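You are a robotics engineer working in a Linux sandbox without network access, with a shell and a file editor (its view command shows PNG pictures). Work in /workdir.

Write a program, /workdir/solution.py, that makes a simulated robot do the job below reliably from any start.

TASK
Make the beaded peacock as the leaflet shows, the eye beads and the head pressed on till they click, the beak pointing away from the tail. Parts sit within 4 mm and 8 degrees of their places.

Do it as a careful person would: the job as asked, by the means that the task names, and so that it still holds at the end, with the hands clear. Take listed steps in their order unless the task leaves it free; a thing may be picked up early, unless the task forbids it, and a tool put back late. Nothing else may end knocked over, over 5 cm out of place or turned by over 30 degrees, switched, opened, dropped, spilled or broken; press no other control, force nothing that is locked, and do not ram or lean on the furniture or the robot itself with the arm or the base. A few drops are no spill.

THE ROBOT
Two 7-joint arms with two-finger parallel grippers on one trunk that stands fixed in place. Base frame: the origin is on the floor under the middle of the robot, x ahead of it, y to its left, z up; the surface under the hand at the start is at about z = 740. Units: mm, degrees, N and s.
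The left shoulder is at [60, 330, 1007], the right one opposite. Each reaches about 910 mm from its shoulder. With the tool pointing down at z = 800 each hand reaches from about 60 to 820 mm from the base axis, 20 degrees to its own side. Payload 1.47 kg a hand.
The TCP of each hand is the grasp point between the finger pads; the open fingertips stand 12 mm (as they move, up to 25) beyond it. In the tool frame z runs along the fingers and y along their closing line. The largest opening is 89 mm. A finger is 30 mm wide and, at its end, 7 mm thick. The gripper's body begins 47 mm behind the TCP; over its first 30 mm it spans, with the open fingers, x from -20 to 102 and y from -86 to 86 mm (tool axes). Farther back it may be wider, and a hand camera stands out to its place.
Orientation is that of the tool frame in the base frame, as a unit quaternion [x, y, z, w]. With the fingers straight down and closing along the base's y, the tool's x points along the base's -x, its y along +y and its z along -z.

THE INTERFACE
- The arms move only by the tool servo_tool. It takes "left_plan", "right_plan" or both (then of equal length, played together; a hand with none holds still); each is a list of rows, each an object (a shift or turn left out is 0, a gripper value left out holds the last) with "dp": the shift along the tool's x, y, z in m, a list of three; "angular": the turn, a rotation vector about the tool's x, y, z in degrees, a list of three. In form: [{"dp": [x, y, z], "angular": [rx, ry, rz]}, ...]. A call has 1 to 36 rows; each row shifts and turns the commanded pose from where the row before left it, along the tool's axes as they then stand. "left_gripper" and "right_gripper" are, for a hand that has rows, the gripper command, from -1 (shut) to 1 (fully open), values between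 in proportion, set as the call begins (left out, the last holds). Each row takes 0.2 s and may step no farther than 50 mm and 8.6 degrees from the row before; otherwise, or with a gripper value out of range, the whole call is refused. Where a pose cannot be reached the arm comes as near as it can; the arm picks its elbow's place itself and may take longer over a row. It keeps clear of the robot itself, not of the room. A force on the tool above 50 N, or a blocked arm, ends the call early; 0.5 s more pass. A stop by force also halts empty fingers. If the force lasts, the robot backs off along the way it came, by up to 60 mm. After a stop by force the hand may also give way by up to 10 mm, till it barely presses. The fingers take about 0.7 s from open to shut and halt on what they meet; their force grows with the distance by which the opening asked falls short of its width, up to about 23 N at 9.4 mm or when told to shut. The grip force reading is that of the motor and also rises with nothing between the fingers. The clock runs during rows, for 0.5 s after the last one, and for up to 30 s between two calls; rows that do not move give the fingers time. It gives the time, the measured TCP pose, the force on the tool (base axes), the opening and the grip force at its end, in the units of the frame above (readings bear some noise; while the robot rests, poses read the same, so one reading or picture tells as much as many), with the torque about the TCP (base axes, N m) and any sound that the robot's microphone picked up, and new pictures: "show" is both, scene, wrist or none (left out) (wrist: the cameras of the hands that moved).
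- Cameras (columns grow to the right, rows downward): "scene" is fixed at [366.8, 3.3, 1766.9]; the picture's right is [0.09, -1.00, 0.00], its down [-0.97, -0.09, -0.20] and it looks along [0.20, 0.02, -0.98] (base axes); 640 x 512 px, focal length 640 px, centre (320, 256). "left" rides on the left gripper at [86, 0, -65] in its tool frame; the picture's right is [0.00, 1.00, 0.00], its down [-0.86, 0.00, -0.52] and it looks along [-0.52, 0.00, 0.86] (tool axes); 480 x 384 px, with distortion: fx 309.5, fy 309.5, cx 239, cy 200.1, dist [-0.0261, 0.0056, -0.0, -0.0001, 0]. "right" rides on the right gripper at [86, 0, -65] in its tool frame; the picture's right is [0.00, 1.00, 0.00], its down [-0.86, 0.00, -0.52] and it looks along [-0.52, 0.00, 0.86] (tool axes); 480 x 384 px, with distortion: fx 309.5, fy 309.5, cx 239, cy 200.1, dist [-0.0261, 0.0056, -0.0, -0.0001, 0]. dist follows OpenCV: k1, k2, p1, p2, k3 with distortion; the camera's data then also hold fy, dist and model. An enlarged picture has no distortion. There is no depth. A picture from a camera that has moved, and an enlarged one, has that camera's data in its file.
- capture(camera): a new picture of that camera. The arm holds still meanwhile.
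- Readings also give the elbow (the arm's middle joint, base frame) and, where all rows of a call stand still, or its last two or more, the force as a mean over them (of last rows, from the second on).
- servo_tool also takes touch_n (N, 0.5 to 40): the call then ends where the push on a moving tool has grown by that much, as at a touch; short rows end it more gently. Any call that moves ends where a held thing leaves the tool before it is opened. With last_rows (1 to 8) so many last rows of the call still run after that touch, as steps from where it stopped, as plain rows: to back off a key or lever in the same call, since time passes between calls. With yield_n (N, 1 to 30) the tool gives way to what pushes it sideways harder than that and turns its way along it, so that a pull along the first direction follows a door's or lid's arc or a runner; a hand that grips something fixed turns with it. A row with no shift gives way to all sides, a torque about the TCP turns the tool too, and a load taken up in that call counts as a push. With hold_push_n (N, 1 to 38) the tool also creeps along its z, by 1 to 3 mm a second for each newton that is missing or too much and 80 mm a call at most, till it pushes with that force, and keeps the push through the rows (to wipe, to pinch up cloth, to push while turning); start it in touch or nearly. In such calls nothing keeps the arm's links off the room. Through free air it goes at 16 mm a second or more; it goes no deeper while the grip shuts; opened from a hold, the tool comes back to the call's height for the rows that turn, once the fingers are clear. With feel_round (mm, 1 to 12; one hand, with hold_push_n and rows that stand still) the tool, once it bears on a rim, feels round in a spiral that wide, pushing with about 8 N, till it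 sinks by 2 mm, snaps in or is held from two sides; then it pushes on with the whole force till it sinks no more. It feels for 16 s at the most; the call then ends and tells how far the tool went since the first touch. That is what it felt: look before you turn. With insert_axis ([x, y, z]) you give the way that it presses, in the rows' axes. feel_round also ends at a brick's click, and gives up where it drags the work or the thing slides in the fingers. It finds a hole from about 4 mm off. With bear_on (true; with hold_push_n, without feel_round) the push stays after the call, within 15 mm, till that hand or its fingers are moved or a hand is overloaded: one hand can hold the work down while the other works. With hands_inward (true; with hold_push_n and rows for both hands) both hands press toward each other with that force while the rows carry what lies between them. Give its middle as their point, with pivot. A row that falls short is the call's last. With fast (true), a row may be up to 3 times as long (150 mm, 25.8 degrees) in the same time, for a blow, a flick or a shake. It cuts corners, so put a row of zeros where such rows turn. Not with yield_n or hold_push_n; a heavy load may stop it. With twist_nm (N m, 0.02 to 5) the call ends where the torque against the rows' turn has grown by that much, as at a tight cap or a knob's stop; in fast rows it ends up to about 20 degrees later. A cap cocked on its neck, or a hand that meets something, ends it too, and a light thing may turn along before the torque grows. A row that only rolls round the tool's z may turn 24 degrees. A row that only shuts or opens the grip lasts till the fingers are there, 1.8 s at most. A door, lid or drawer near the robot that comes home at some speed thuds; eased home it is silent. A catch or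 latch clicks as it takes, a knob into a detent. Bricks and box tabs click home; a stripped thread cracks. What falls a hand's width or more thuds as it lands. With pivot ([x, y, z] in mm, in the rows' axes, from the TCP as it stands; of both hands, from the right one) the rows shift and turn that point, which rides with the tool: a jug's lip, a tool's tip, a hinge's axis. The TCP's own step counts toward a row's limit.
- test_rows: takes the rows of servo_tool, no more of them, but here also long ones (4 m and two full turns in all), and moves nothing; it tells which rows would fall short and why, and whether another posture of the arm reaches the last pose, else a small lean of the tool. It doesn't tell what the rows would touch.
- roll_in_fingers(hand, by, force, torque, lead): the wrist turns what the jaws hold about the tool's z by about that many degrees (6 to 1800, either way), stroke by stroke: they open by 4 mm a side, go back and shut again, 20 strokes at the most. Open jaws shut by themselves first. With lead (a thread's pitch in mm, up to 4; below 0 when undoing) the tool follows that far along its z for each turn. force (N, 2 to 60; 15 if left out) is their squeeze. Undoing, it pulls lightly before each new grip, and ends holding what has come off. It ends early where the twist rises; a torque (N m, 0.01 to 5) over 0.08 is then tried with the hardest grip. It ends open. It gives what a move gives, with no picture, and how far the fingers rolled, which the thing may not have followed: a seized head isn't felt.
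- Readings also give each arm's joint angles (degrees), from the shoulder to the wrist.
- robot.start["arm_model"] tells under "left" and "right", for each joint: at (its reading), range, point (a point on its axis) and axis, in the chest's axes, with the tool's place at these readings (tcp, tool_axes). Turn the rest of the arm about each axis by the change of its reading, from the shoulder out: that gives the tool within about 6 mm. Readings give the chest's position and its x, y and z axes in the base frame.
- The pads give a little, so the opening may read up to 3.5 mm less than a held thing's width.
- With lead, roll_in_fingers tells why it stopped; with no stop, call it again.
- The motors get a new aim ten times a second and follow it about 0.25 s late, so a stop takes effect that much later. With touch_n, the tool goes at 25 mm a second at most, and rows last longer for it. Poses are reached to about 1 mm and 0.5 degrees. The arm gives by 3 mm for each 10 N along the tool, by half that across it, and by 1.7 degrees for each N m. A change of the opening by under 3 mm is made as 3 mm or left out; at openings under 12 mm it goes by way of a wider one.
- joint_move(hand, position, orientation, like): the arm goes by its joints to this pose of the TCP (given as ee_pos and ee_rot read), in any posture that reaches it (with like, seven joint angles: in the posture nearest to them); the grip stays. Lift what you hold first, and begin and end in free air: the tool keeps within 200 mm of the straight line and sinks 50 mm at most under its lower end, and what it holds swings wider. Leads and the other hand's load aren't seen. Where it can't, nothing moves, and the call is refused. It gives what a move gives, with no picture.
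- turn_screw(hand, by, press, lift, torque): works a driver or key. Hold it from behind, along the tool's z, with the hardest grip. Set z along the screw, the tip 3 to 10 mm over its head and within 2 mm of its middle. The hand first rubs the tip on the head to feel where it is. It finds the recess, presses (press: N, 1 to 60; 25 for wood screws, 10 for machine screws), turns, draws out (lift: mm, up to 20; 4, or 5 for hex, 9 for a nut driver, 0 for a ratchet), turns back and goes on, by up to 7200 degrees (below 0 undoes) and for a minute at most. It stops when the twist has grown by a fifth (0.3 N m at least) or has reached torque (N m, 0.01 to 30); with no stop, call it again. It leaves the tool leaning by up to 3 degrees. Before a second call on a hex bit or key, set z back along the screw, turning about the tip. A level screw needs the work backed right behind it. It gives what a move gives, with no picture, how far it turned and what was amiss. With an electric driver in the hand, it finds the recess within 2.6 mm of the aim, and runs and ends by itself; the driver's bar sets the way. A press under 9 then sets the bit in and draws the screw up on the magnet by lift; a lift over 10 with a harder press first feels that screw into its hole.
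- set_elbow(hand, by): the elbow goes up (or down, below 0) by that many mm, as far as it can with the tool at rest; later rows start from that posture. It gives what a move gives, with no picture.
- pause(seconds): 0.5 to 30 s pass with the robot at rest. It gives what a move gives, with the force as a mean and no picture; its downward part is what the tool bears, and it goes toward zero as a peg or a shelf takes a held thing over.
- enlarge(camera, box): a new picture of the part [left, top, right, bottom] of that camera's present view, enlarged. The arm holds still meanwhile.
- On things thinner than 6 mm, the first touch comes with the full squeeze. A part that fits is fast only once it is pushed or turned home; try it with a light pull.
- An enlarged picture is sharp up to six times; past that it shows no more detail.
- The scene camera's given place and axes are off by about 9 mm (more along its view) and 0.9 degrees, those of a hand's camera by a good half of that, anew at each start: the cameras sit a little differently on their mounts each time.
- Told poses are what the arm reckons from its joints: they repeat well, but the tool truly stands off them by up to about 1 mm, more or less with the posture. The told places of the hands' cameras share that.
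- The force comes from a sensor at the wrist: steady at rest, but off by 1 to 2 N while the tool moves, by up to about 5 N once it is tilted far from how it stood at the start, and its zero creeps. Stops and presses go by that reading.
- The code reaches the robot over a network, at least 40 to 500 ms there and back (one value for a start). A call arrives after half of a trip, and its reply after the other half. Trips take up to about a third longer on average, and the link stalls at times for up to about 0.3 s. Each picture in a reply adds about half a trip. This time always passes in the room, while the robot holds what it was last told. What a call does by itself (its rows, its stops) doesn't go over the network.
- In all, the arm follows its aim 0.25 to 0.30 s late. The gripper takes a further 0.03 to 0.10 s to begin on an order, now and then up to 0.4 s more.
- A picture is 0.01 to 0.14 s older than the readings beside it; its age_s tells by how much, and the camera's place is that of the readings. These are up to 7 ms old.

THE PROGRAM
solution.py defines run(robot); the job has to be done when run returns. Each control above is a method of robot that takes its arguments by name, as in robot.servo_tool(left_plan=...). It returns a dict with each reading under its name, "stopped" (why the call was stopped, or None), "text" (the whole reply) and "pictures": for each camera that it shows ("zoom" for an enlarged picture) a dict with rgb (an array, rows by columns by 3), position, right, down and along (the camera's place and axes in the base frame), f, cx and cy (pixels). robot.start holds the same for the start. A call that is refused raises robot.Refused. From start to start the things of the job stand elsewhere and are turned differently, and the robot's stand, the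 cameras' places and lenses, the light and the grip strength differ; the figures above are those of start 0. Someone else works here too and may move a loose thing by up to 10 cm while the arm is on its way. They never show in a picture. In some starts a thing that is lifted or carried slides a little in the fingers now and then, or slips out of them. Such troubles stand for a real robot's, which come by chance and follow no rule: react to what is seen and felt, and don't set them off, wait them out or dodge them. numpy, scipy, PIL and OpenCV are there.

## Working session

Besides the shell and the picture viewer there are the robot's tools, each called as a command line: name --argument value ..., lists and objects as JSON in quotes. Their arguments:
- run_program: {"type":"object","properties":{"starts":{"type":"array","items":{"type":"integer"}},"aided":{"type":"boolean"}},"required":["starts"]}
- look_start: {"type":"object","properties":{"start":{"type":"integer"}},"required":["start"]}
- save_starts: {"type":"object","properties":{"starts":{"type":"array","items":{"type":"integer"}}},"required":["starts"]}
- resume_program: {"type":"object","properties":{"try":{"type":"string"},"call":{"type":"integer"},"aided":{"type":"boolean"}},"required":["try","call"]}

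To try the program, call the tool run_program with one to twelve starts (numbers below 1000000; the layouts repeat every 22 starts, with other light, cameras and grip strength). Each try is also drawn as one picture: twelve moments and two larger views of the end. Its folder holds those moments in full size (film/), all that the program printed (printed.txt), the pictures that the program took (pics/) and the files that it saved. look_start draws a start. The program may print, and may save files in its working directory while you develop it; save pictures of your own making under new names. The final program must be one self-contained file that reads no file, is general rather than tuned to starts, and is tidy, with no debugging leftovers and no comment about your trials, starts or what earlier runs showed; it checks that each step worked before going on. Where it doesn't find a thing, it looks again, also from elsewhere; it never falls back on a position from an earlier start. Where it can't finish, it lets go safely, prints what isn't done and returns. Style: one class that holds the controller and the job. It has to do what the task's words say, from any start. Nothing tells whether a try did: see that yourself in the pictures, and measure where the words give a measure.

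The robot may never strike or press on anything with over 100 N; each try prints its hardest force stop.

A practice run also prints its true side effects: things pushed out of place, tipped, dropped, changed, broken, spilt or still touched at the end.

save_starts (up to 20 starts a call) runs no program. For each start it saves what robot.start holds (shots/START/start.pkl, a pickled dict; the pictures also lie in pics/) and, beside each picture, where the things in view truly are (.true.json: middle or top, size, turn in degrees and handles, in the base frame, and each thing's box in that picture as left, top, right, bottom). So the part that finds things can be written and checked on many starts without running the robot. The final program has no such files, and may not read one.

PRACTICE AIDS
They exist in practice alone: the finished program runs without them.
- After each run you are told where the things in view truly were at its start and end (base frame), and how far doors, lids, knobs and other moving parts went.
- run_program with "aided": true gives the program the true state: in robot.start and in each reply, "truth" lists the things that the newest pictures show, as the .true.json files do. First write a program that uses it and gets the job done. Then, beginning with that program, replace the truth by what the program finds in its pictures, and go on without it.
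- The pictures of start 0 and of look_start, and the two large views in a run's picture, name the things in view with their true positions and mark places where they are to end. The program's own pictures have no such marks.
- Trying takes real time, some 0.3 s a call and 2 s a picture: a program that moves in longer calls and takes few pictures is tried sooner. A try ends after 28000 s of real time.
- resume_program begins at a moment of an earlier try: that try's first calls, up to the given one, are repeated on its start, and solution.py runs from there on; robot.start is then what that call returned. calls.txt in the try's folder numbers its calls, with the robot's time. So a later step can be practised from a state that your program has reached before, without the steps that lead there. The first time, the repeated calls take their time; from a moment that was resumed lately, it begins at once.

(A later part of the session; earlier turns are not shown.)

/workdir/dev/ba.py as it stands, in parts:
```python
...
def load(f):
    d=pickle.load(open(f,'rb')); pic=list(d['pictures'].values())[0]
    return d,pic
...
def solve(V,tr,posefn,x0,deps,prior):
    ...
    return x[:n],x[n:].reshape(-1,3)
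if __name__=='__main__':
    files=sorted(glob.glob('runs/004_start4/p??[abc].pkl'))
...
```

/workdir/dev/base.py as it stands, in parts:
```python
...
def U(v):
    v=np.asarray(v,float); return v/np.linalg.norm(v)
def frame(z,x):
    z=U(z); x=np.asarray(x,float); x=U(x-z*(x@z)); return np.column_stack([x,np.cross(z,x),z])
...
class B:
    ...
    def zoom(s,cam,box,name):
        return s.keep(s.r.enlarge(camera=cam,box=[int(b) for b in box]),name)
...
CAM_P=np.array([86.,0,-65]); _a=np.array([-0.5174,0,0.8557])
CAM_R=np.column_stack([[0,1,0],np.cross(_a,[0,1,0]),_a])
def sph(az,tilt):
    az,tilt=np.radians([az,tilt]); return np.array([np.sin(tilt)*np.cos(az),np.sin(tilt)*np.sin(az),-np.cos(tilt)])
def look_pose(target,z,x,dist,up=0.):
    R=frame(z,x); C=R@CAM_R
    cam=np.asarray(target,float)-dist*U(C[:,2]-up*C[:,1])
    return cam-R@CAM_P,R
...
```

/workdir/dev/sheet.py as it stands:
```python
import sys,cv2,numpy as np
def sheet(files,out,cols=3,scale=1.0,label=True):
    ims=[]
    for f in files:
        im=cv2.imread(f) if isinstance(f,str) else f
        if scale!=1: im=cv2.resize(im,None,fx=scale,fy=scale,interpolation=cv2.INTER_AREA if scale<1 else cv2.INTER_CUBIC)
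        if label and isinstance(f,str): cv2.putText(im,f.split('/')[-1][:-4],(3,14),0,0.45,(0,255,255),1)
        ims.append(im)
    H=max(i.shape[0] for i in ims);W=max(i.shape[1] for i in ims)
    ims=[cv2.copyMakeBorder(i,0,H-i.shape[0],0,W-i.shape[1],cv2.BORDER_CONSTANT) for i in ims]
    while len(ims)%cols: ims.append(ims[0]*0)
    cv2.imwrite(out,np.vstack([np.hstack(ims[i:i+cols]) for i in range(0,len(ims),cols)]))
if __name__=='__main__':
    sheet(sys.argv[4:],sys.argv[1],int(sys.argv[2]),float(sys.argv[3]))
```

View /workdir/start0/pics/000_scene.png

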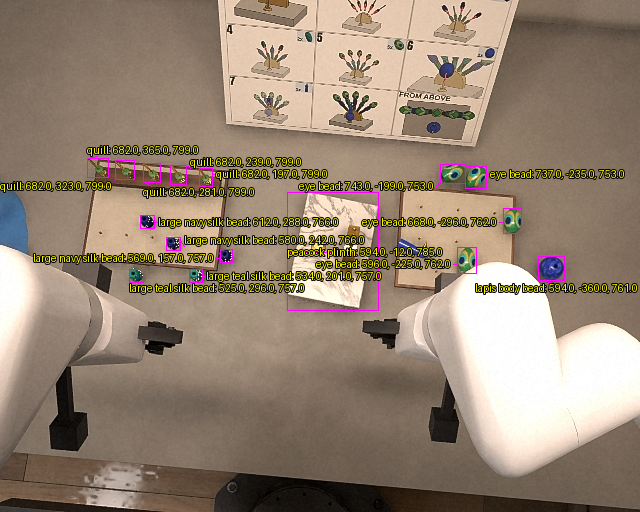

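```bash
cd /workdir; python3 - <<'E'
import pickle,numpy as np
for i in (0,1,2,3,4,7,10,15,21):
    d=pickle.load(open(f'shots/{i}/start.pkl','rb'))
    m=d['arm_model']
    print(i,d['chest position'],d['chest axes'],d['left_ee_pos'],d['right_ee_pos'],d['left_ee_rot'],d['left_joint angles'],d['right_joint angles'],d['pictures']['left']['f'],d['pictures']['right']['f'])
print(d.keys()); print(m['left']); print({k:v for k,v in d['pictures']['left'].items() if k!='rgb'})
E
cat dev/base.py > solution.py; cat >> solution.py <<'E'
def run(robot):
    b=B(robot); Z=np.array([0,0,1.])
    L,H='left','right'
    p,R=look_pose([560,100,1000],sph(75,55),Z,420); print(p)
    b.jm(H,p,R,like=[30,0,0,130,0,0,0])
    for k,x in enumerate(([-1,0,0],[0,-1,0],[0,1,0])):
        b.jm(L,[560,100,930],frame([0,0,-1],x),like=[30,0,0,110,0,70,[-150,120,-60][k]])
        for w in ((89,45,28,19,4) if k==1 else (28,)):
            b.grip(L,w,5); b.zoom_at(H,np.array([560,100,980.]),120,f'h{k}_{w}')
        b.zoom_at(H,np.array([560,100,1080.]),230,f'w{k}')
    b.jm(L,[420,330,1050],frame(sph(0,30),Z),like=[0,0,0,130,0,10,0])
    for k,(T,az,tl) in enumerate((([620,-270,745],0,31),([620,-270,745],30,60),([620,-270,745],-40,60),([850,0,800],20,70))):
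        p,R=look_pose(T,sph(az,tl),Z,330,0.15); b.jm(H,p,R,like=[0,0,0,130,0,10,0]); b.grip(H,89); b.zoom(H,[0,0,480,384],f'r{k}'); b.zoom(H,[100,50,380,274],f'rz{k}')
    b.jm(H,[420,-330,1050],frame(sph(0,30),Z),like=[0,0,0,130,0,10,0])
    for k,(T,az,tl) in enumerate((([630,180,745],0,31),([630,180,745],30,60),([630,180,745],-50,60),([850,0,800],-20,70))):
        p,R=look_pose(T,sph(az,tl),Z,330,0.15); b.jm(L,p,R,like=[0,0,0,130,0,10,0]); b.grip(L,89); b.zoom(L,[0,0,480,384],f'l{k}'); b.zoom(L,[100,50,380,274],f'lz{k}')
E
```

```text
0 [-0.1, -0.1, 1007.2] [[1.0, 0.0, 0.0], [0.0, 1.0, 0.0], [0.0, 0.0, 1.0]] [411.1, 212.2, 1085.6] [443.1, -132.9, 1020.4] [0.0, 1.0, 0.0, 0.0] [37.1, -21.7, -14.9, 118.1, -5.5, 83.0, -156.1] [54.2, -10.0, -25.0, 117.9, -4.5, 71.3, -149.1] 309.5 309.5
1 [0.1, -0.0, 1007.0] [[1.0, 0.0004, 0.0], [-0.0004, 1.0, 0.0], [0.0, 0.0, 1.0]] [448.0, 669.7, 1058.8] [402.5, -227.7, 1100.1] [0.0, 1.0, -0.001, -0.001] [-28.0, 7.6, -14.3, 92.9, 1.9, 79.9, 137.4] [78.7, -36.5, -43.1, 116.5, -23.9, 91.5, -139.1] 309.5 309.5
2 [-0.0, 0.1, 1007.0] [[1.0, 0.0004, 0.0], [-0.0004, 1.0, 0.0], [0.0, 0.0, 1.0]] [458.0, 658.4, 1086.5] [418.0, -199.2, 1013.6] [-0.001, 1.0, 0.0, -0.001] [-26.2, 8.1, -14.6, 87.8, 2.0, 84.5, 139.1] [80.2, -31.1, -49.3, 126.9, -23.8, 75.9, -138.6] 309.5 309.5
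3 [-0.1, 0.2, 1007.1] [[1.0, 0.0004, 0.0], [-0.0004, 1.0, 0.0], [0.0, 0.0, 1.0]] [347.2, 609.5, 1002.3] [422.8, -188.1, 1018.6] [0.0, 1.0, 0.0, 0.001] [-40.7, -14.5, -3.2, 126.2, -0.8, 68.3, 136.5] [81.2, -28.5, -49.7, 124.8, -22.0, 75.8, -138.9] 309.5 309.5
4 [0.1, -0.0, 1006.9] [[1.0, 0.0, 0.0], [0.0, 1.0, 0.0], [0.0, 0.0, 1.0]] [482.7, 626.1, 1034.8] [539.9, -356.0, 1046.5] [0.0, 1.0, 0.0, 0.0] [-22.7, 7.5, -13.3, 97.0, 1.8, 75.8, 143.7] [-101.2, -24.2, 83.8, 102.5, 24.5, 81.1, 158.0] 309.5 309.5
7 [-0.1, 0.1, 1007.1] [[1.0, 0.0004, 0.0], [-0.0004, 1.0, 0.0], [0.0, 0.0, 1.0]] [356.1, 599.3, 1094.5] [432.3, -165.2, 1041.8] [0.0, 1.0, 0.0, 0.0] [-52.1, -15.1, 8.4, 111.5, 2.2, 83.5, 135.8] [82.7, -23.2, -49.4, 118.5, -17.9, 77.7, -140.4] 309.5 309.5
10 [-0.1, 0.0, 1007.0] [[1.0, 0.0004, 0.0], [-0.0004, 1.0, 0.0], [0.0, 0.0, 1.0]] [443.1, 132.9, 1041.5] [400.9, -231.9, 1034.4] [-0.001, 1.0, 0.0, -0.001] [51.3, -10.1, -22.1, 114.6, -3.9, 74.8, -149.4] [76.6, -38.7, -45.7, 127.9, -26.9, 82.3, -138.1] 309.5 309.5
15 [0.0, -0.1, 1007.0] [[1.0, 0.0004, 0.0], [-0.0004, 1.0, 0.0], [0.0, 0.0, 1.0]] [557.2, 353.2, 1031.5] [437.6, -151.8, 1038.9] [0.001, 1.0, -0.001, 0.001] [105.8, -44.1, -81.0, 98.9, -43.4, 89.7, -151.6] [83.2, -20.0, -50.0, 117.3, -15.7, 76.3, -141.2] 309.5 309.5
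21 [0.1, 0.0, 1007.0] [[1.0, 0.0, 0.0], [0.0, 1.0, 0.0], [0.0, 0.0, 1.0]] [420.4, 282.8, 1040.3] [447.9, -115.2, 999.9] [0.0, 1.0, 0.0, 0.0] [55.9, -30.2, -38.5, 126.2, -18.6, 78.9, -154.9] [36.4, -6.2, -7.2, 118.3, -0.8, 67.8, -150.4] 309.5 309.5
dict_keys(['stopped', 'text', 't', 'left_ee_pos', 'left_ee_rot', 'left_wrist_force', 'left_ft_torque', 'left_opening', 'left_gripper_force', 'left_joint angles', 'left_elbow', 'right_ee_pos', 'right_ee_rot', 'right_wrist_force', 'right_ft_torque', 'right_opening', 'right_gripper_force', 'right_joint angles', 'right_elbow', 'chest position', 'chest axes', 'pictures', 'arm_model'])
{'at': [55.85, -30.25, -38.46, 126.22, -18.58, 78.94, -154.93], 'range': [[-175.0, 175.0], [-116.0, 118.0], [-175.0, 175.0], [-3.0, 181.0], [-175.0, 175.0], [-95.0, 178.0], [-175.0, 175.0]], 'point': [[60.0, 330.0, 0.0], [60.0, 330.0, 0.0], [-22.8, 452.1, 253.1], [24.1, 441.1, 273.8], [351.8, 314.9, 280.0], [351.8, 314.9, 280.0], [420.5, 282.6, 183.0]], 'axis': [[0.0, 0.0, -1.0], [0.8276, 0.5613, 0.0], [0.2827, -0.4169, -0.8639], [0.3464, 0.8842, -0.3133], [-0.8887, 0.4163, 0.1923], [0.4241, 0.9056, -0.0006], [0.0007, 0.0003, 1.0]], 'slides': [False, False, False, False, False, False, False], 'tcp': [420.4, 282.6, 33.2], 'tool_axes': [[-1.0, 0.0004, 0.0007], [0.0004, 1.0, -0.0003], [-0.0007, -0.0003, -1.0]]}
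{'position': array([ 333.7,  282.3, 1104.8]), 'right': array([ 0.001 ,  1.    , -0.0015]), 'down': array([ 8.564e-01, -1.000e-04,  5.164e-01]), 'along': array([ 0.5164, -0.0018, -0.8564]), 'f': 309.5, 'cx': 239.0, 'cy': 200.1, 'fy': 309.5, 'dist': array([-0.0261,  0.0056, -0.    , -0.0001,  0.    ]), 'model': 'radial', 'age_s': 0.026}
```

run_program --starts '[4]' --aided true

```text
start 4: the program ran to its end; ended at 84 s after 55 calls; force stops 0; side effects: none; picture: runs/010_start4/film.png
truly, at the start (base frame, mm): peacock plinth middle [593.0, -47.0, 785.0], turned -90.0 degrees; quill middle [682.0, 265.0, 799.0], turned 90.0 degrees; large navy silk bead middle [590.0, 264.0, 766.0], turned 90.0 degrees; quill middle [682.0, 223.0, 799.0], turned 90.0 degrees; large teal silk bead middle [533.0, 140.0, 757.0], turned -40.0 degrees; quill middle [682.0, 181.0, 799.0], turned 90.0 degrees; large navy silk bead middle [750.0, 254.0, 757.0], turned -38.0 degrees; quill middle [682.0, 139.0, 799.0], turned 90.0 degrees; large teal silk bead middle [711.0, 59.0, 757.0], turned -35.0 degrees; quill middle [682.0, 97.0, 799.0], turned 90.0 degrees; large navy silk bead middle [765.0, 127.0, 757.0], turned -65.0 degrees; lapis body bead middle [529.0, -376.0, 761.0], turned -147.0 degrees; eye bead middle [740.0, -261.0, 753.0], turned -128.0 degrees; eye bead middle [702.0, -358.0, 762.0], turned 9.0 degrees; eye bead middle [749.0, -353.0, 753.0], turned -84.0 degrees; eye bead middle [581.0, -299.0, 762.0], turned 59.0 degrees
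truly, at the end (base frame, mm): peacock plinth middle [593.0, -47.0, 785.0], turned -90.0 degrees; quill middle [682.0, 265.0, 799.0], turned 90.0 degrees; large navy silk bead middle [590.0, 264.0, 766.0], turned 90.0 degrees; quill middle [682.0, 223.0, 799.0], turned 90.0 degrees; quill middle [682.0, 181.0, 799.0], turned 90.0 degrees; large navy silk bead middle [750.0, 254.0, 757.0], turned -38.0 degrees; large teal silk bead middle [711.0, 59.0, 757.0], turned -35.0 degrees; large navy silk bead middle [765.0, 127.0, 757.0], turned -65.0 degrees; lapis body bead middle [529.0, -376.0, 761.0], turned -147.0 degrees; eye bead middle [740.0, -261.0, 753.0], turned -128.0 degrees; eye bead middle [702.0, -358.0, 762.0], turned 9.0 degrees; eye bead middle [749.0, -353.0, 753.0], turned -84.0 degrees; eye bead middle [581.0, -299.0, 762.0], turned 59.0 degrees; eye bead middle [618.0, -372.0, 762.0], turned 12.0 degrees; peacock head middle [576.0, -244.0, 760.0], turned -57.0 degrees; quill board middle [630.0, 180.0, 753.0], turned -90.0 degrees
t [560.1  99.8 929.6] F [0.0, 0.0, -0.1] T [-0.01, 0.0, -0.01] open 3.5 0.0   t 31.1
jm left [560 100 930] err [0.5 0.3 0.4] ang [-0.1  0.1 -0.2] None [-95.8, -65.4, 85.1, 96.1, 65.0, 92.0, 76.5] [139.1, 72.0, 1132.9] t 35.4
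grip left [560.3 100.7 929.7] F [-0.1, -0.2, -0.4] T [0.03, -0.01, 0.0] open 28.5 0.1   t 37.6
jm left [ 420  330 1050] err [ 0.1 -0.6 -0.7] ang [ 0.1 -0.  -0.1] None [-0.1, -47.3, 0.2, 153.1, 0.1, 44.1, 0.0] [-120.1, 329.1, 1243.9] t 41.1
jm right [ 531.7 -270.   971.5] err [0.1 0.3 0. ] ang [ 0.1 -0.2 -0.1] None [2.4, -15.9, 5.3, 145.5, -7.5, 19.5, 14.5] [30.0, -325.9, 1302.9] t 43.6
grip right [ 531.6 -269.9  971.1] F [0.4, 0.2, 0.7] T [-0.04, 0.09, 0.0] open 89.0 0.0   t 45.2
jm right [ 458.  -363.5  900.3] err [-0.3 -0.4 -0.1] ang [-0.   0.1 -0.1] None [-7.3, 15.5, -34.8, 155.9, -77.0, -65.3, 14.9] [175.1, -375.0, 1278.0] t 48.5
grip right [ 457.9 -363.5  900.6] F [1.8, -0.1, 0.2] T [-0.01, 0.15, 0.15] open 89.0 0.0   t 50.1
jm right [ 476.7 -149.8  900.3] err [-0.4 -0.4 -1.1] ang [ 0.1 -0.3  0.1] None [-50.0, -65.4, 94.6, 142.5, 10.4, 28.6, 81.4] [-73.0, -91.0, 1124.9] t 54.3
grip right [ 476.4 -149.9  899.8] F [-0.2, 0.7, 1.4] T [0.07, 0.11, -0.04] open 89.0 0.1   t 55.9
jm right [651.6 -72.2 920.4] err [ 0.  -0.3  0.5] ang [-0.2 -0.1  0.2] None [56.2, 37.3, -37.3, 128.6, -4.1, -49.6, 24.3] [204.1, -172.1, 1214.9] t 60.1
grip right [651.5 -72.5 920.8] F [1.8, -0.1, 0.2] T [0.01, 0.11, 0.13] open 89.0 0.0   t 61.7
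jm right [ 420 -330 1050] err [-0.4 -0.5  0.1] ang [ 0.1 -0.1  0. ] None [-0.1, -47.4, -0.1, 153.1, 0.1, 44.2, -0.2] [-120.1, -329.9, 1244.0] t 65.3
jm left [541.7 180.  971.5] err [0.5 0.9 0.6] ang [0.1 0.1 0. ] None [-9.1, -10.8, 27.6, 138.3, -13.1, 22.6, 30.2] [55.2, 305.2, 1304.1] t 67.7
grip left [542.  180.1 970.9] F [0.2, -0.3, 0.3] T [0.04, 0.07, 0.03] open 89.0 0.1   t 70.5
refused left [468.  86. 900.] it found no way there; nothing moved
grip left [542.  180.1 970.9] F [0.2, -0.3, 0.1] T [0.04, 0.06, 0.03] open 89.0 0.0   t 73.0
jm left [509.8 323.3 900.3] err [-0.2 -0.3 -0.2] ang [0.  0.1 0.1] None [1.4, 30.3, -36.2, 132.3, -87.4, -74.9, 26.0] [245.2, 355.8, 1238.9] t 76.6
grip left [509.9 322.9 900.2] F [-0.4, 0.4, -0.2] T [-0.05, -0.03, 0.01] open 89.0 0.1   t 78.2
jm left [651.6  72.2 920.4] err [-0.3 -0.2 -0.7] ang [-0.1 -0.1 -0. ] None [56.5, 37.8, -37.4, 128.6, -3.4, -49.8, 24.5] [203.9, 170.1, 1213.1] t 81.5
grip left [651.5  72.2 920.3] F [0.0, 0.1, -0.3] T [-0.02, -0.03, 0.0] open 89.0 0.0   t 83.2
```

```bash
cd /workdir; cat > dev/m5.py <<'E'
import sys; sys.path.insert(0,'dev')
from base import *
from sheet import sheet
M={'right':np.array((1.52,-4.73,0.81,-.01,.01,-.38)),'left':np.array((5.92,2.82,7.02,-.2,.16,.55))}
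class W:
    def __init__(s,f,h):
        s.d=d=pickle.load(open(f,'rb')); p=s.p=d['pictures'].get('zoom') or d['pictures'][h]
        t,R=np.array(d[h+'_ee_pos']),Rot.from_quat(d[h+'_ee_rot']).as_matrix()
        C=R@CAM_R; s.c=t+R@CAM_P+C@M[h][:3]; s.R=C@Rot.from_rotvec(np.radians(M[h][3:])).as_matrix()
        s.f,s.cx,s.cy,s.rgb=p['f'],p['cx'],p['cy'],p['rgb']
    def proj(s,P):
        q=(np.asarray(P,float)-s.c)@s.R; return q[...,:2]/q[...,2:]*s.f+[s.cx,s.cy]
    def rect(s,o,ex,ey,xr,yr,k=4,grid=10,gamma=1):
        X,Y=np.meshgrid(np.arange(xr[0],xr[1],1/k),np.arange(yr[1],yr[0],-1/k))
        uv=s.proj(np.array(o)+X[...,None]*np.array(ex)+Y[...,None]*np.array(ey)).astype(np.float32)
        im=cv2.remap(s.rgb,uv[...,0],uv[...,1],cv2.INTER_CUBIC)[...,::-1].copy()
        im=(255*(im/255.)**gamma).astype(np.uint8)
        for x in range(int(np.ceil(xr[0]/grid))*grid,int(xr[1]),grid):
            for y in range(int(np.ceil(yr[0]/grid))*grid,int(yr[1]),grid):
                cv2.circle(im,(int((x-xr[0])*k),int((yr[1]-y)*k)),2 if x%(5*grid)==0 and y%(5*grid)==0 else 1,(0,0,255) if x and y else (0,255,0),-1)
            if x%(5*grid)==0: cv2.putText(im,str(x),(int((x-xr[0])*k),12),0,.4,(0,255,255))
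        for y in range(int(np.ceil(yr[0]/grid/5))*grid*5,int(yr[1]),grid*5): cv2.putText(im,str(y),(0,int((yr[1]-y)*k)),0,.4,(0,255,255))
        return im
if __name__=='__main__':
    ims=[]
    for n in ['h0_28','h1_89','h1_45','h1_28','h1_4','h2_28']:
        v=W(f'runs/010_start4/{n}.pkl','right'); t,R=np.array(v.d['left_ee_pos']),Rot.from_quat(v.d['left_ee_rot']).as_matrix()
        print(n,((v.c-t)@R).round())
        ims.append(v.rect(t,R[:,0 if n[1]=='0' else 1],-R[:,2],(-95,115) if n[1]=='0' else(-95,95),(-35,160),3,gamma=0.6))
    sheet(ims,'v/a.png',3)
E
python3 dev/m5.py; grep -n "MOUNT\|def pose\|def cam" dev/ba.py dev/ba2.py | head
```

```text
h0_28 [  42. -159. -455.]
h1_89 [ 160.   39. -456.]
h1_45 [ 160.   39. -456.]
h1_28 [ 160.   39. -456.]
h1_4 [ 160.   39. -456.]
h2_28 [-161.  -41. -455.]
dev/ba.py:9:def camR(p):
dev/ba.py:82:        def posefn(x):
dev/ba2.py:26:    def posefn(x):
```

View /workdir/v/a.png

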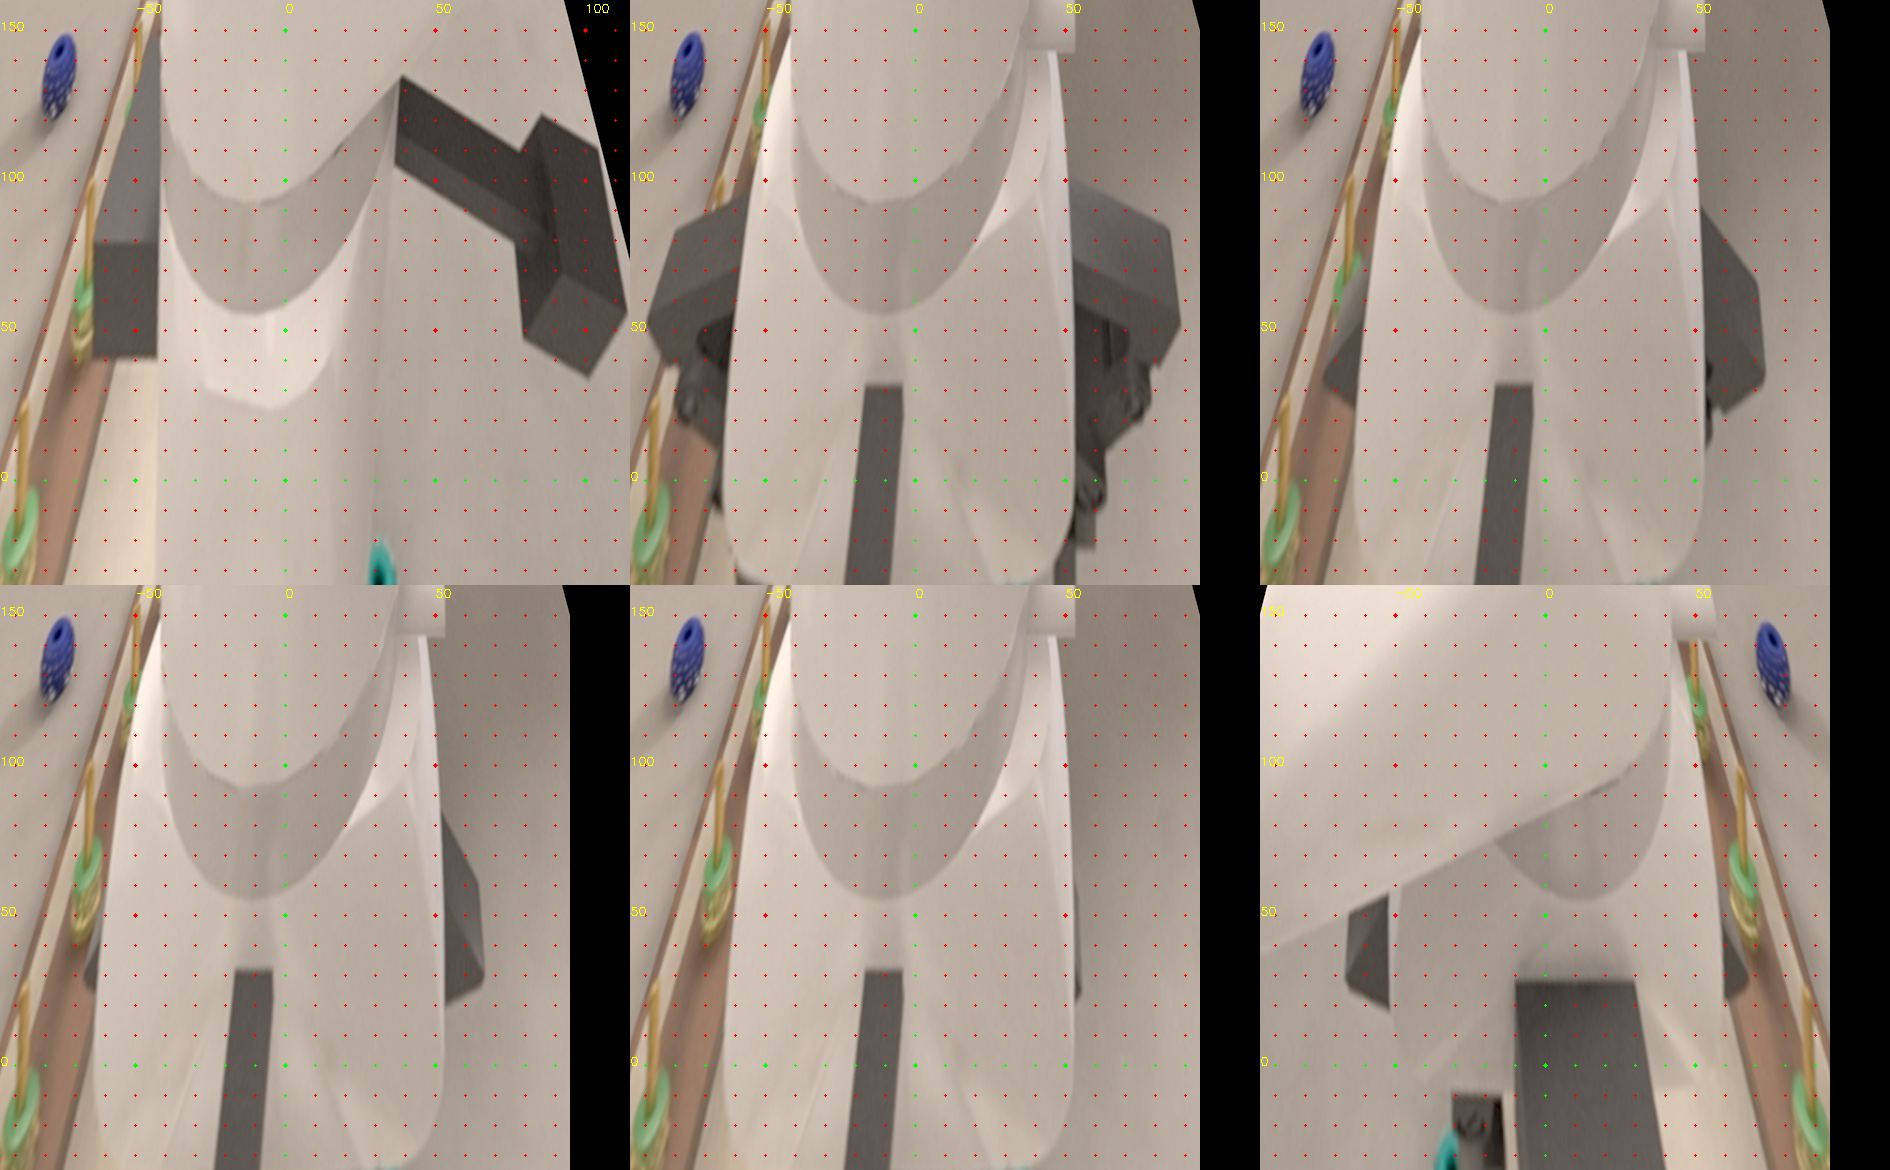

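```bash
cd /workdir; cat dev/base.py > solution.py; cat >> solution.py <<'E'
def run(robot):
    b=B(robot); Z=np.array([0,0,1.])
    L,H='left','right'
    T=np.array([560,200,1020.]); d=U([0,1,0])
    C=np.column_stack([-Z,np.cross(d,-Z),d]); R=C@CAM_R.T
    if R[0,2]<0: C=np.column_stack([Z,np.cross(d,Z),d]); R=C@CAM_R.T
    p=T-420*d-R@CAM_P; print(p,R)
    b.jm(H,p,R,like=[0,0,0,130,0,0,0])
    for k,x in enumerate(([1,0,0],[0,1,0])):
        b.jm(L,T-[0,0,55],frame([0,0,-1],x),like=[15,0,0,110,0,70,[15,-75,-60][k]])
        for w in ((89,45,28,19,4) if k==1 else (28,)):
            b.grip(L,w,5); b.zoom_at(H,T,130,f'h{k}_{w}')
        b.zoom_at(H,T+[0,0,100],230,f'w{k}')
E
```

```text
(no output)
```

run_program --starts '[4]' --aided true

```text
start 4: the program ran to its end; ended at 26 s after 17 calls; force stops 0; side effects: none; picture: runs/011_start4/film.png
truly, at the start (base frame, mm): peacock plinth middle [593.0, -47.0, 785.0], turned -90.0 degrees; quill middle [682.0, 265.0, 799.0], turned 90.0 degrees; large navy silk bead middle [590.0, 264.0, 766.0], turned 90.0 degrees; quill middle [682.0, 223.0, 799.0], turned 90.0 degrees; large teal silk bead middle [533.0, 140.0, 757.0], turned -40.0 degrees; quill middle [682.0, 181.0, 799.0], turned 90.0 degrees; large navy silk bead middle [750.0, 254.0, 757.0], turned -38.0 degrees; quill middle [682.0, 139.0, 799.0], turned 90.0 degrees; large teal silk bead middle [711.0, 59.0, 757.0], turned -35.0 degrees; quill middle [682.0, 97.0, 799.0], turned 90.0 degrees; large navy silk bead middle [765.0, 127.0, 757.0], turned -65.0 degrees; lapis body bead middle [529.0, -376.0, 761.0], turned -147.0 degrees; eye bead middle [740.0, -261.0, 753.0], turned -128.0 degrees; eye bead middle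 [702.0, -358.0, 762.0], turned 9.0 degrees; eye bead middle [749.0, -353.0, 753.0], turned -84.0 degrees; eye bead middle [581.0, -299.0, 762.0], turned 59.0 degrees
truly, at the end (base frame, mm): peacock plinth middle [593.0, -47.0, 785.0], turned -90.0 degrees; quill middle [682.0, 265.0, 799.0], turned 90.0 degrees; large navy silk bead middle [590.0, 264.0, 766.0], turned 90.0 degrees; quill middle [682.0, 223.0, 799.0], turned 90.0 degrees; large teal silk bead middle [533.0, 140.0, 757.0], turned -40.0 degrees; quill middle [682.0, 181.0, 799.0], turned 90.0 degrees; large navy silk bead middle [750.0, 254.0, 757.0], turned -38.0 degrees; quill middle [682.0, 139.0, 799.0], turned 90.0 degrees; large teal silk bead middle [711.0, 59.0, 757.0], turned -35.0 degrees; quill middle [682.0, 97.0, 799.0], turned 90.0 degrees; large navy silk bead middle [765.0, 127.0, 757.0], turned -65.0 degrees; lapis body bead middle [529.0, -376.0, 761.0], turned -147.0 degrees; eye bead middle [740.0, -261.0, 753.0], turned -128.0 degrees; eye bead middle [702.0, -358.0, 762.0], turned 9.0 degrees; eye bead middle [749.0, -353.0, 753.0], turned -84.0 degrees; eye bead middle [581.0, -299.0, 762.0], turned 59.0 degrees
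[ 520.0408 -119.8831 1020.    ] [[ 0.8557  0.      0.5174]
 [-0.5174  0.      0.8557]
 [ 0.     -1.      0.    ]]
jm right [ 520.  -119.9 1020. ] err [-0.6  0.1 -0.1] ang [ 0.2 -0.3  0.1] None [-78.4, 87.9, 90.5, 154.6, -4.9, -17.3, 6.3] [170.1, -606.1, 1018.1] t 3.8
jm left [560. 200. 965.] err [-0.3 -0.4 -0.5] ang [0.2 0.1 0.1] None [12.2, 9.2, 2.7, 106.1, -0.7, 64.9, 15.2] [156.0, 307.2, 1288.0] t 7.3
grip left [559.9 200.  964.6] F [-0.1, 0.2, -0.3] T [-0.02, 0.0, -0.01] open 28.2 0.1   t 9.5
jm left [560. 200. 965.] err [ 0.1  0.5 -0.2] ang [-0.1  0.1  0. ] None [-100.0, -62.0, 79.8, 101.3, 60.6, 93.7, 65.3] [155.1, 89.0, 1153.1] t 13.6
grip left [560.  200.3 965.1] F [0.0, 0.5, -0.2] T [-0.07, 0.02, 0.0] open 88.3 0.0   t 15.7
grip left [560.1 200.2 965.1] F [-0.1, 0.4, -0.1] T [-0.06, -0.01, -0.01] open 44.8 0.0   t 18.2
grip left [560.1 200.2 965.1] F [0.0, 0.3, -0.1] T [-0.04, 0.0, 0.0] open 27.5 0.1   t 20.5
grip left [560.1 200.2 965.1] F [0.0, 0.4, 0.0] T [-0.06, 0.01, 0.0] open 18.9 0.0   t 23.3
grip left [560.1 200.2 965.1] F [0.0, 0.5, -0.1] T [-0.07, 0.01, 0.0] open 3.2 0.0   t 25.6
```

```bash
cd /workdir; cat > /tmp/a.py <<'E'
import sys; sys.path.insert(0,'dev')
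from m5 import *
ims=[]
for n in ['h0_28','h1_89','h1_45','h1_28','h1_4','w0']:
    v=W(f'runs/011_start4/{n}.pkl','right'); t,R=np.array(v.d['left_ee_pos']),Rot.from_quat(v.d['left_ee_rot']).as_matrix()
    print(n,((v.c-t)@R).round())
    if n=='w0': ims.append(v.rect(t,R[:,0],-R[:,2],(-250,150),(-35,355),1.5,gamma=0.6))
    else: ims.append(v.rect(t,R[:,0 if n[1]=='0' else 1],-R[:,2],(-95,115) if n[1]=='0' else(-95,95),(-35,160),3,gamma=0.6))
sheet(ims,'v/a.png',3)
E
python3 /tmp/a.py
```

```text
h0_28 [  3. 419. -55.]
h1_89 [-420.    6.  -52.]
h1_45 [-420.    6.  -52.]
h1_28 [-420.    6.  -52.]
h1_4 [-420.    6.  -52.]
w0 [  3. 419. -55.]
```

View /workdir/v/a.png

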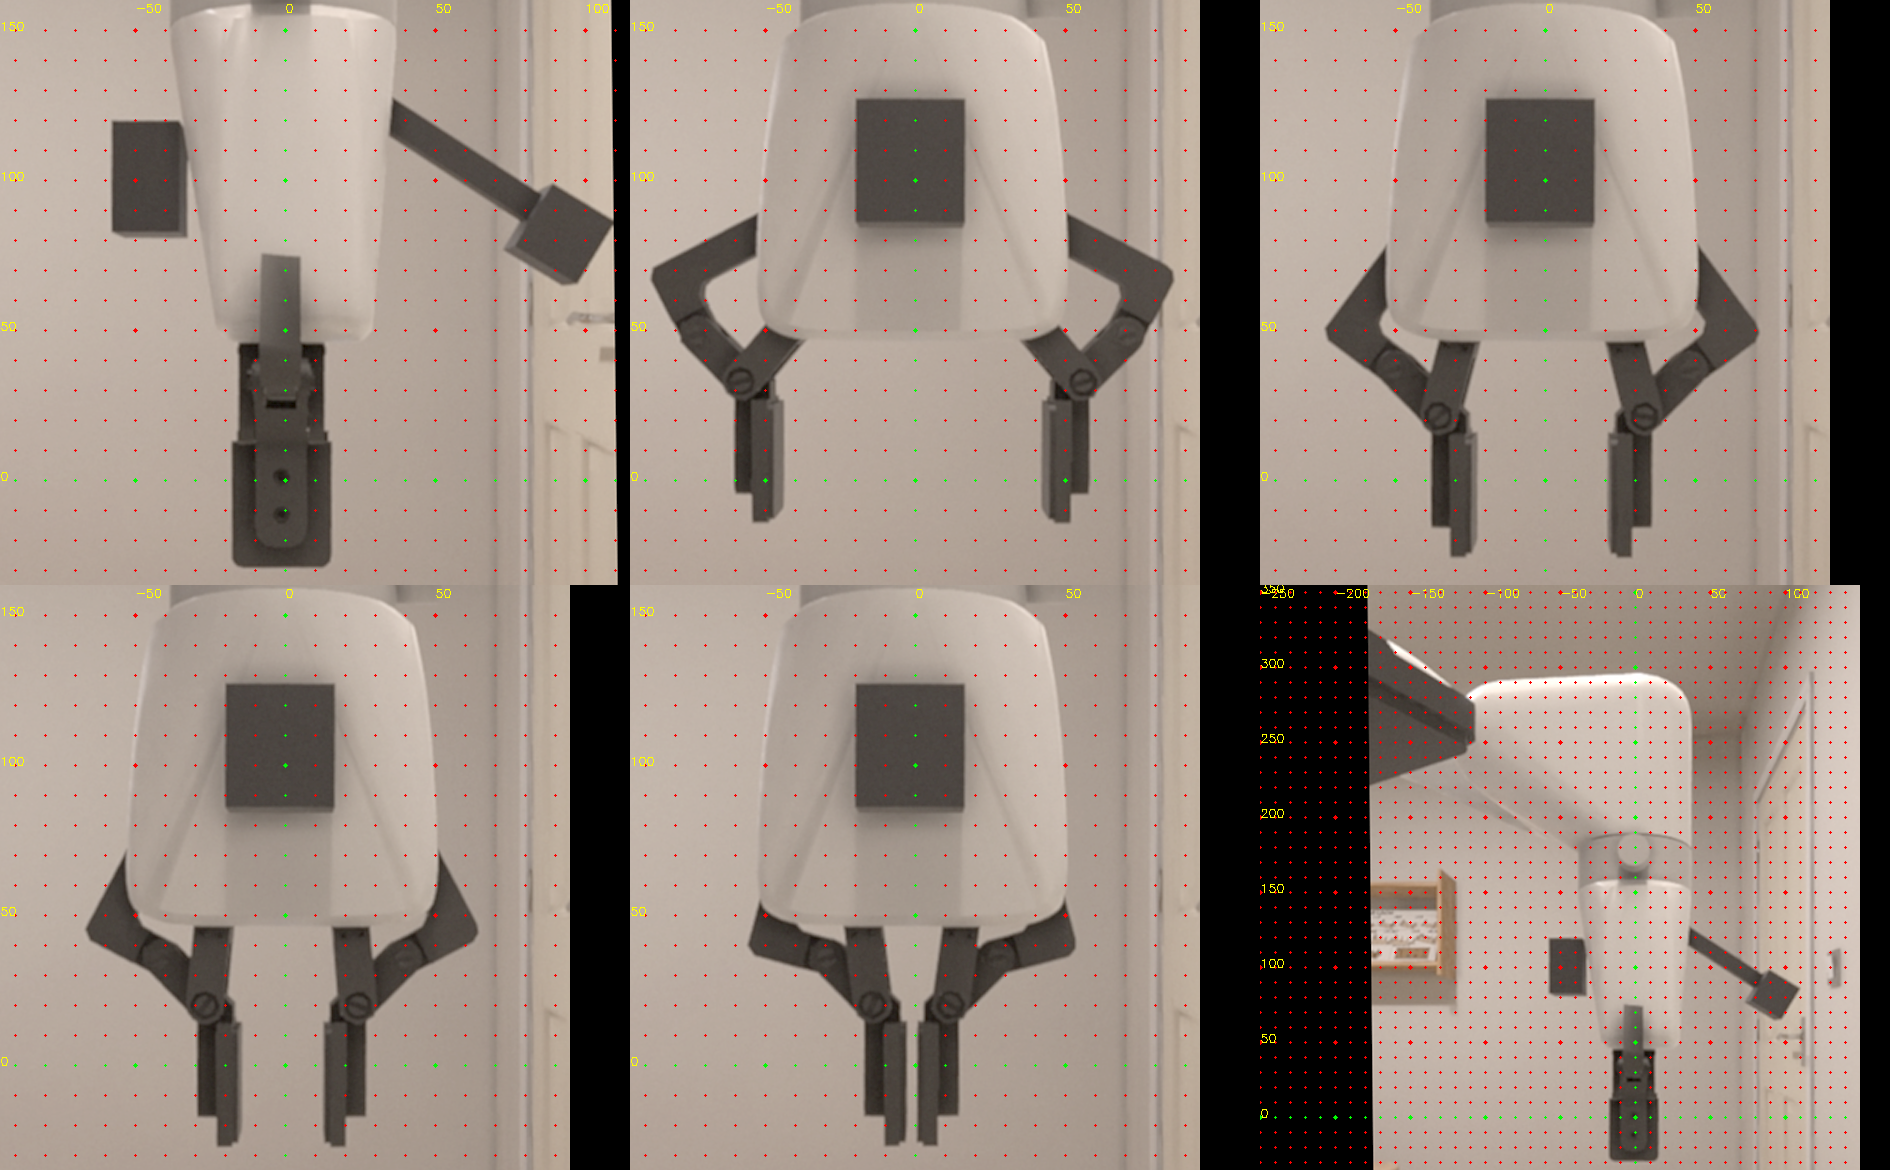

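```bash
cd /workdir
cat > /tmp/a.py <<'E'
import sys; sys.path.insert(0,'dev')
from m5 import *
ims=[]
v=W('runs/010_start4/rz0.pkl','right'); ims.append(v.rect([620,-300,749],[0,-1,0],[1,0,0],(-120,120),(-120,140),2.6))
v=W('runs/010_start4/lz0.pkl','left'); ims.append(v.rect([630,180,749],[0,-1,0],[1,0,0],(-120,120),(-120,140),2.6))
v=W('runs/010_start4/lz2.pkl','left'); ims.append(v.rect([682,180,740],[0,-1,0],[0,0,1],(-120,120),(-40,140),2.6))
for n in('r3','l3','lz2'): ims.append(cv2.resize(cv2.imread(f'runs/010_start4/{n}_zoom.png'),None,fx=1.3,fy=1.3))
sheet(ims,'v/a.png',3)
E
python3 /tmp/a.py
```

```text
(no output)
```

View /workdir/v/a.png

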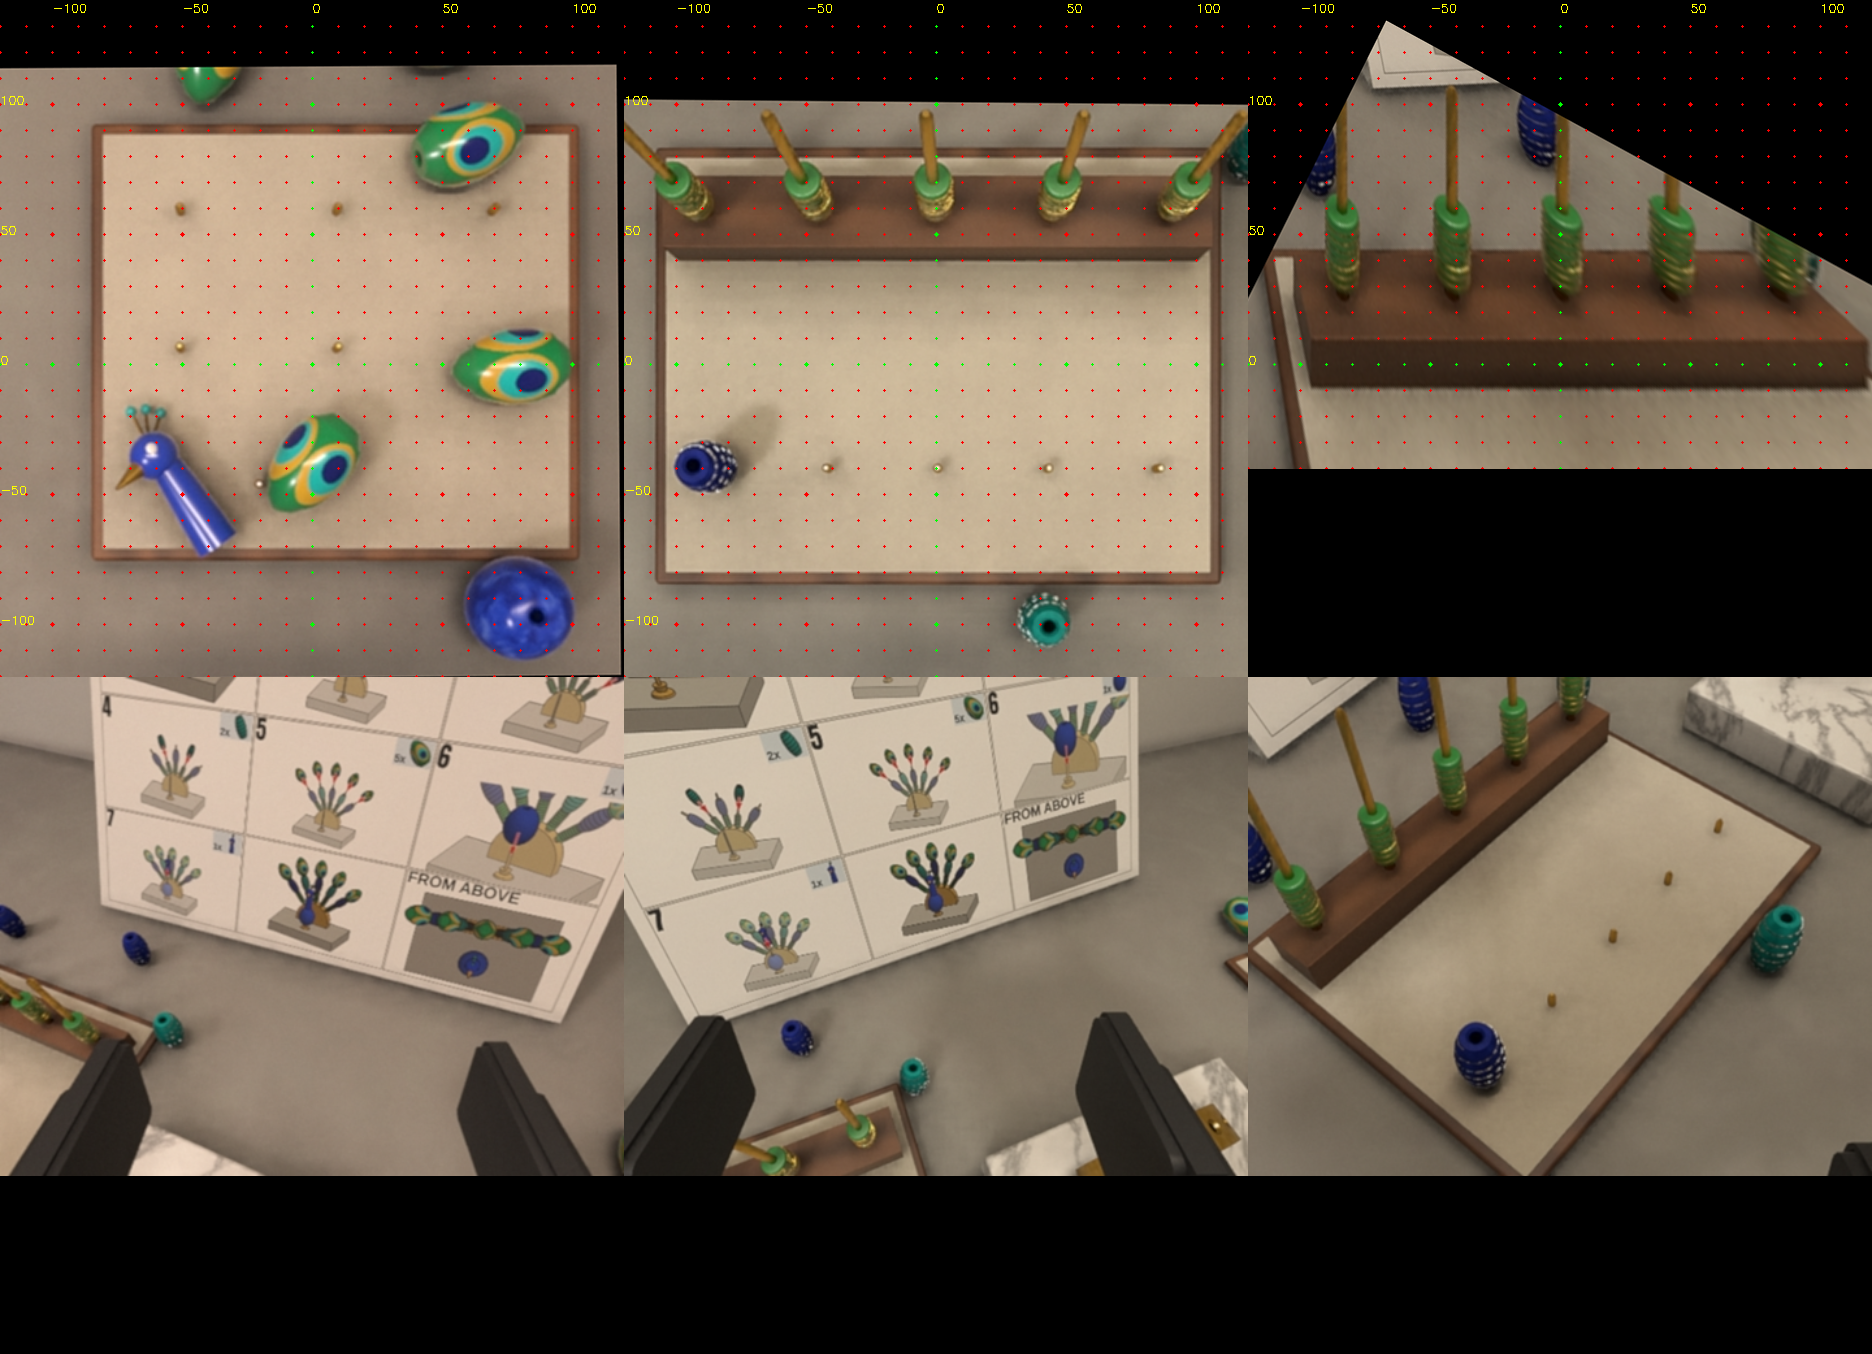

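```bash
cd /workdir
cat > /tmp/a.py <<'E'
import sys; sys.path.insert(0,'dev')
from m5 import *
a=W('runs/010_start4/r3.pkl','right');b=W('runs/010_start4/l3.pkl','left')
def tri(o):
    A=np.zeros((3,3));B=np.zeros(3)
    for v,uv in o:
        uv=np.array(uv)/1.3;d=U(v.R@np.r_[(uv-[v.cx,v.cy])/v.f,1]);M=np.eye(3)-np.outer(d,d);A+=M;B+=M@v.c
    return np.linalg.solve(A,B).round()
print(tri([(a,(101,227)),(b,(75,349))]),tri([(a,(560,346)),(b,(515,198))]),tri([(a,(259,51)),(b,(191,61))]),tri([(a,(443,80)),(b,(369,25))]))
E
python3 /tmp/a.py; python3 -c "
import json,glob
print(json.dumps(json.load(open(glob.glob('shots/4/pics/*left.true.json')[0])))[:900])"; cat runs/010_start4/calls.txt | head -8
```

```text
[801. 193. 753.] [ 827. -219.  744.] [898.  58. 895.] [906. -76. 895.]
{"time_s": 0.0, "things": [{"name": "peacock plinth", "centre": [593.0, -47.0, 785.0], "size": [170.0, 116.0, 90.0], "yaw": -90.0, "tilt": 0, "foot_top_z": [740.0, 830.0]}, {"name": "quill", "centre": [682.0, 265.0, 799.0], "size": [12.0, 12.0, 100.0], "yaw": 90.0, "tilt": 2, "foot_top_z": [749.0, 849.0]}, {"name": "large navy silk bead", "centre": [590.0, 264.0, 766.0], "size": [19.0, 19.0, 34.0], "yaw": 90.0, "tilt": 0, "foot_top_z": [749.0, 783.0]}, {"name": "quill", "centre": [682.0, 223.0, 799.0], "size": [12.0, 12.0, 100.0], "yaw": 90.0, "tilt": 2, "foot_top_z": [749.0, 849.0]}, {"name": "large teal silk bead", "centre": [533.0, 140.0, 757.0], "size": [19.0, 19.0, 34.0], "yaw": -40.0, "tilt": 0, "foot_top_z": [740.0, 774.0]}, {"name": "quill", "centre": [682.0, 181.0, 799.0], "size": [12.0, 12.0, 100.0], "yaw": 90.0, "tilt": 2, "foot_top_z": [749.0, 849.0]}, {"name": "large navy si
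1 5.2 s joint_move
2 12.0 s joint_move
3 14.4 s servo_tool
4 14.6 s enlarge
5 15.0 s enlarge
6 18.6 s joint_move
7 21.0 s servo_tool
8 21.3 s enlarge
```

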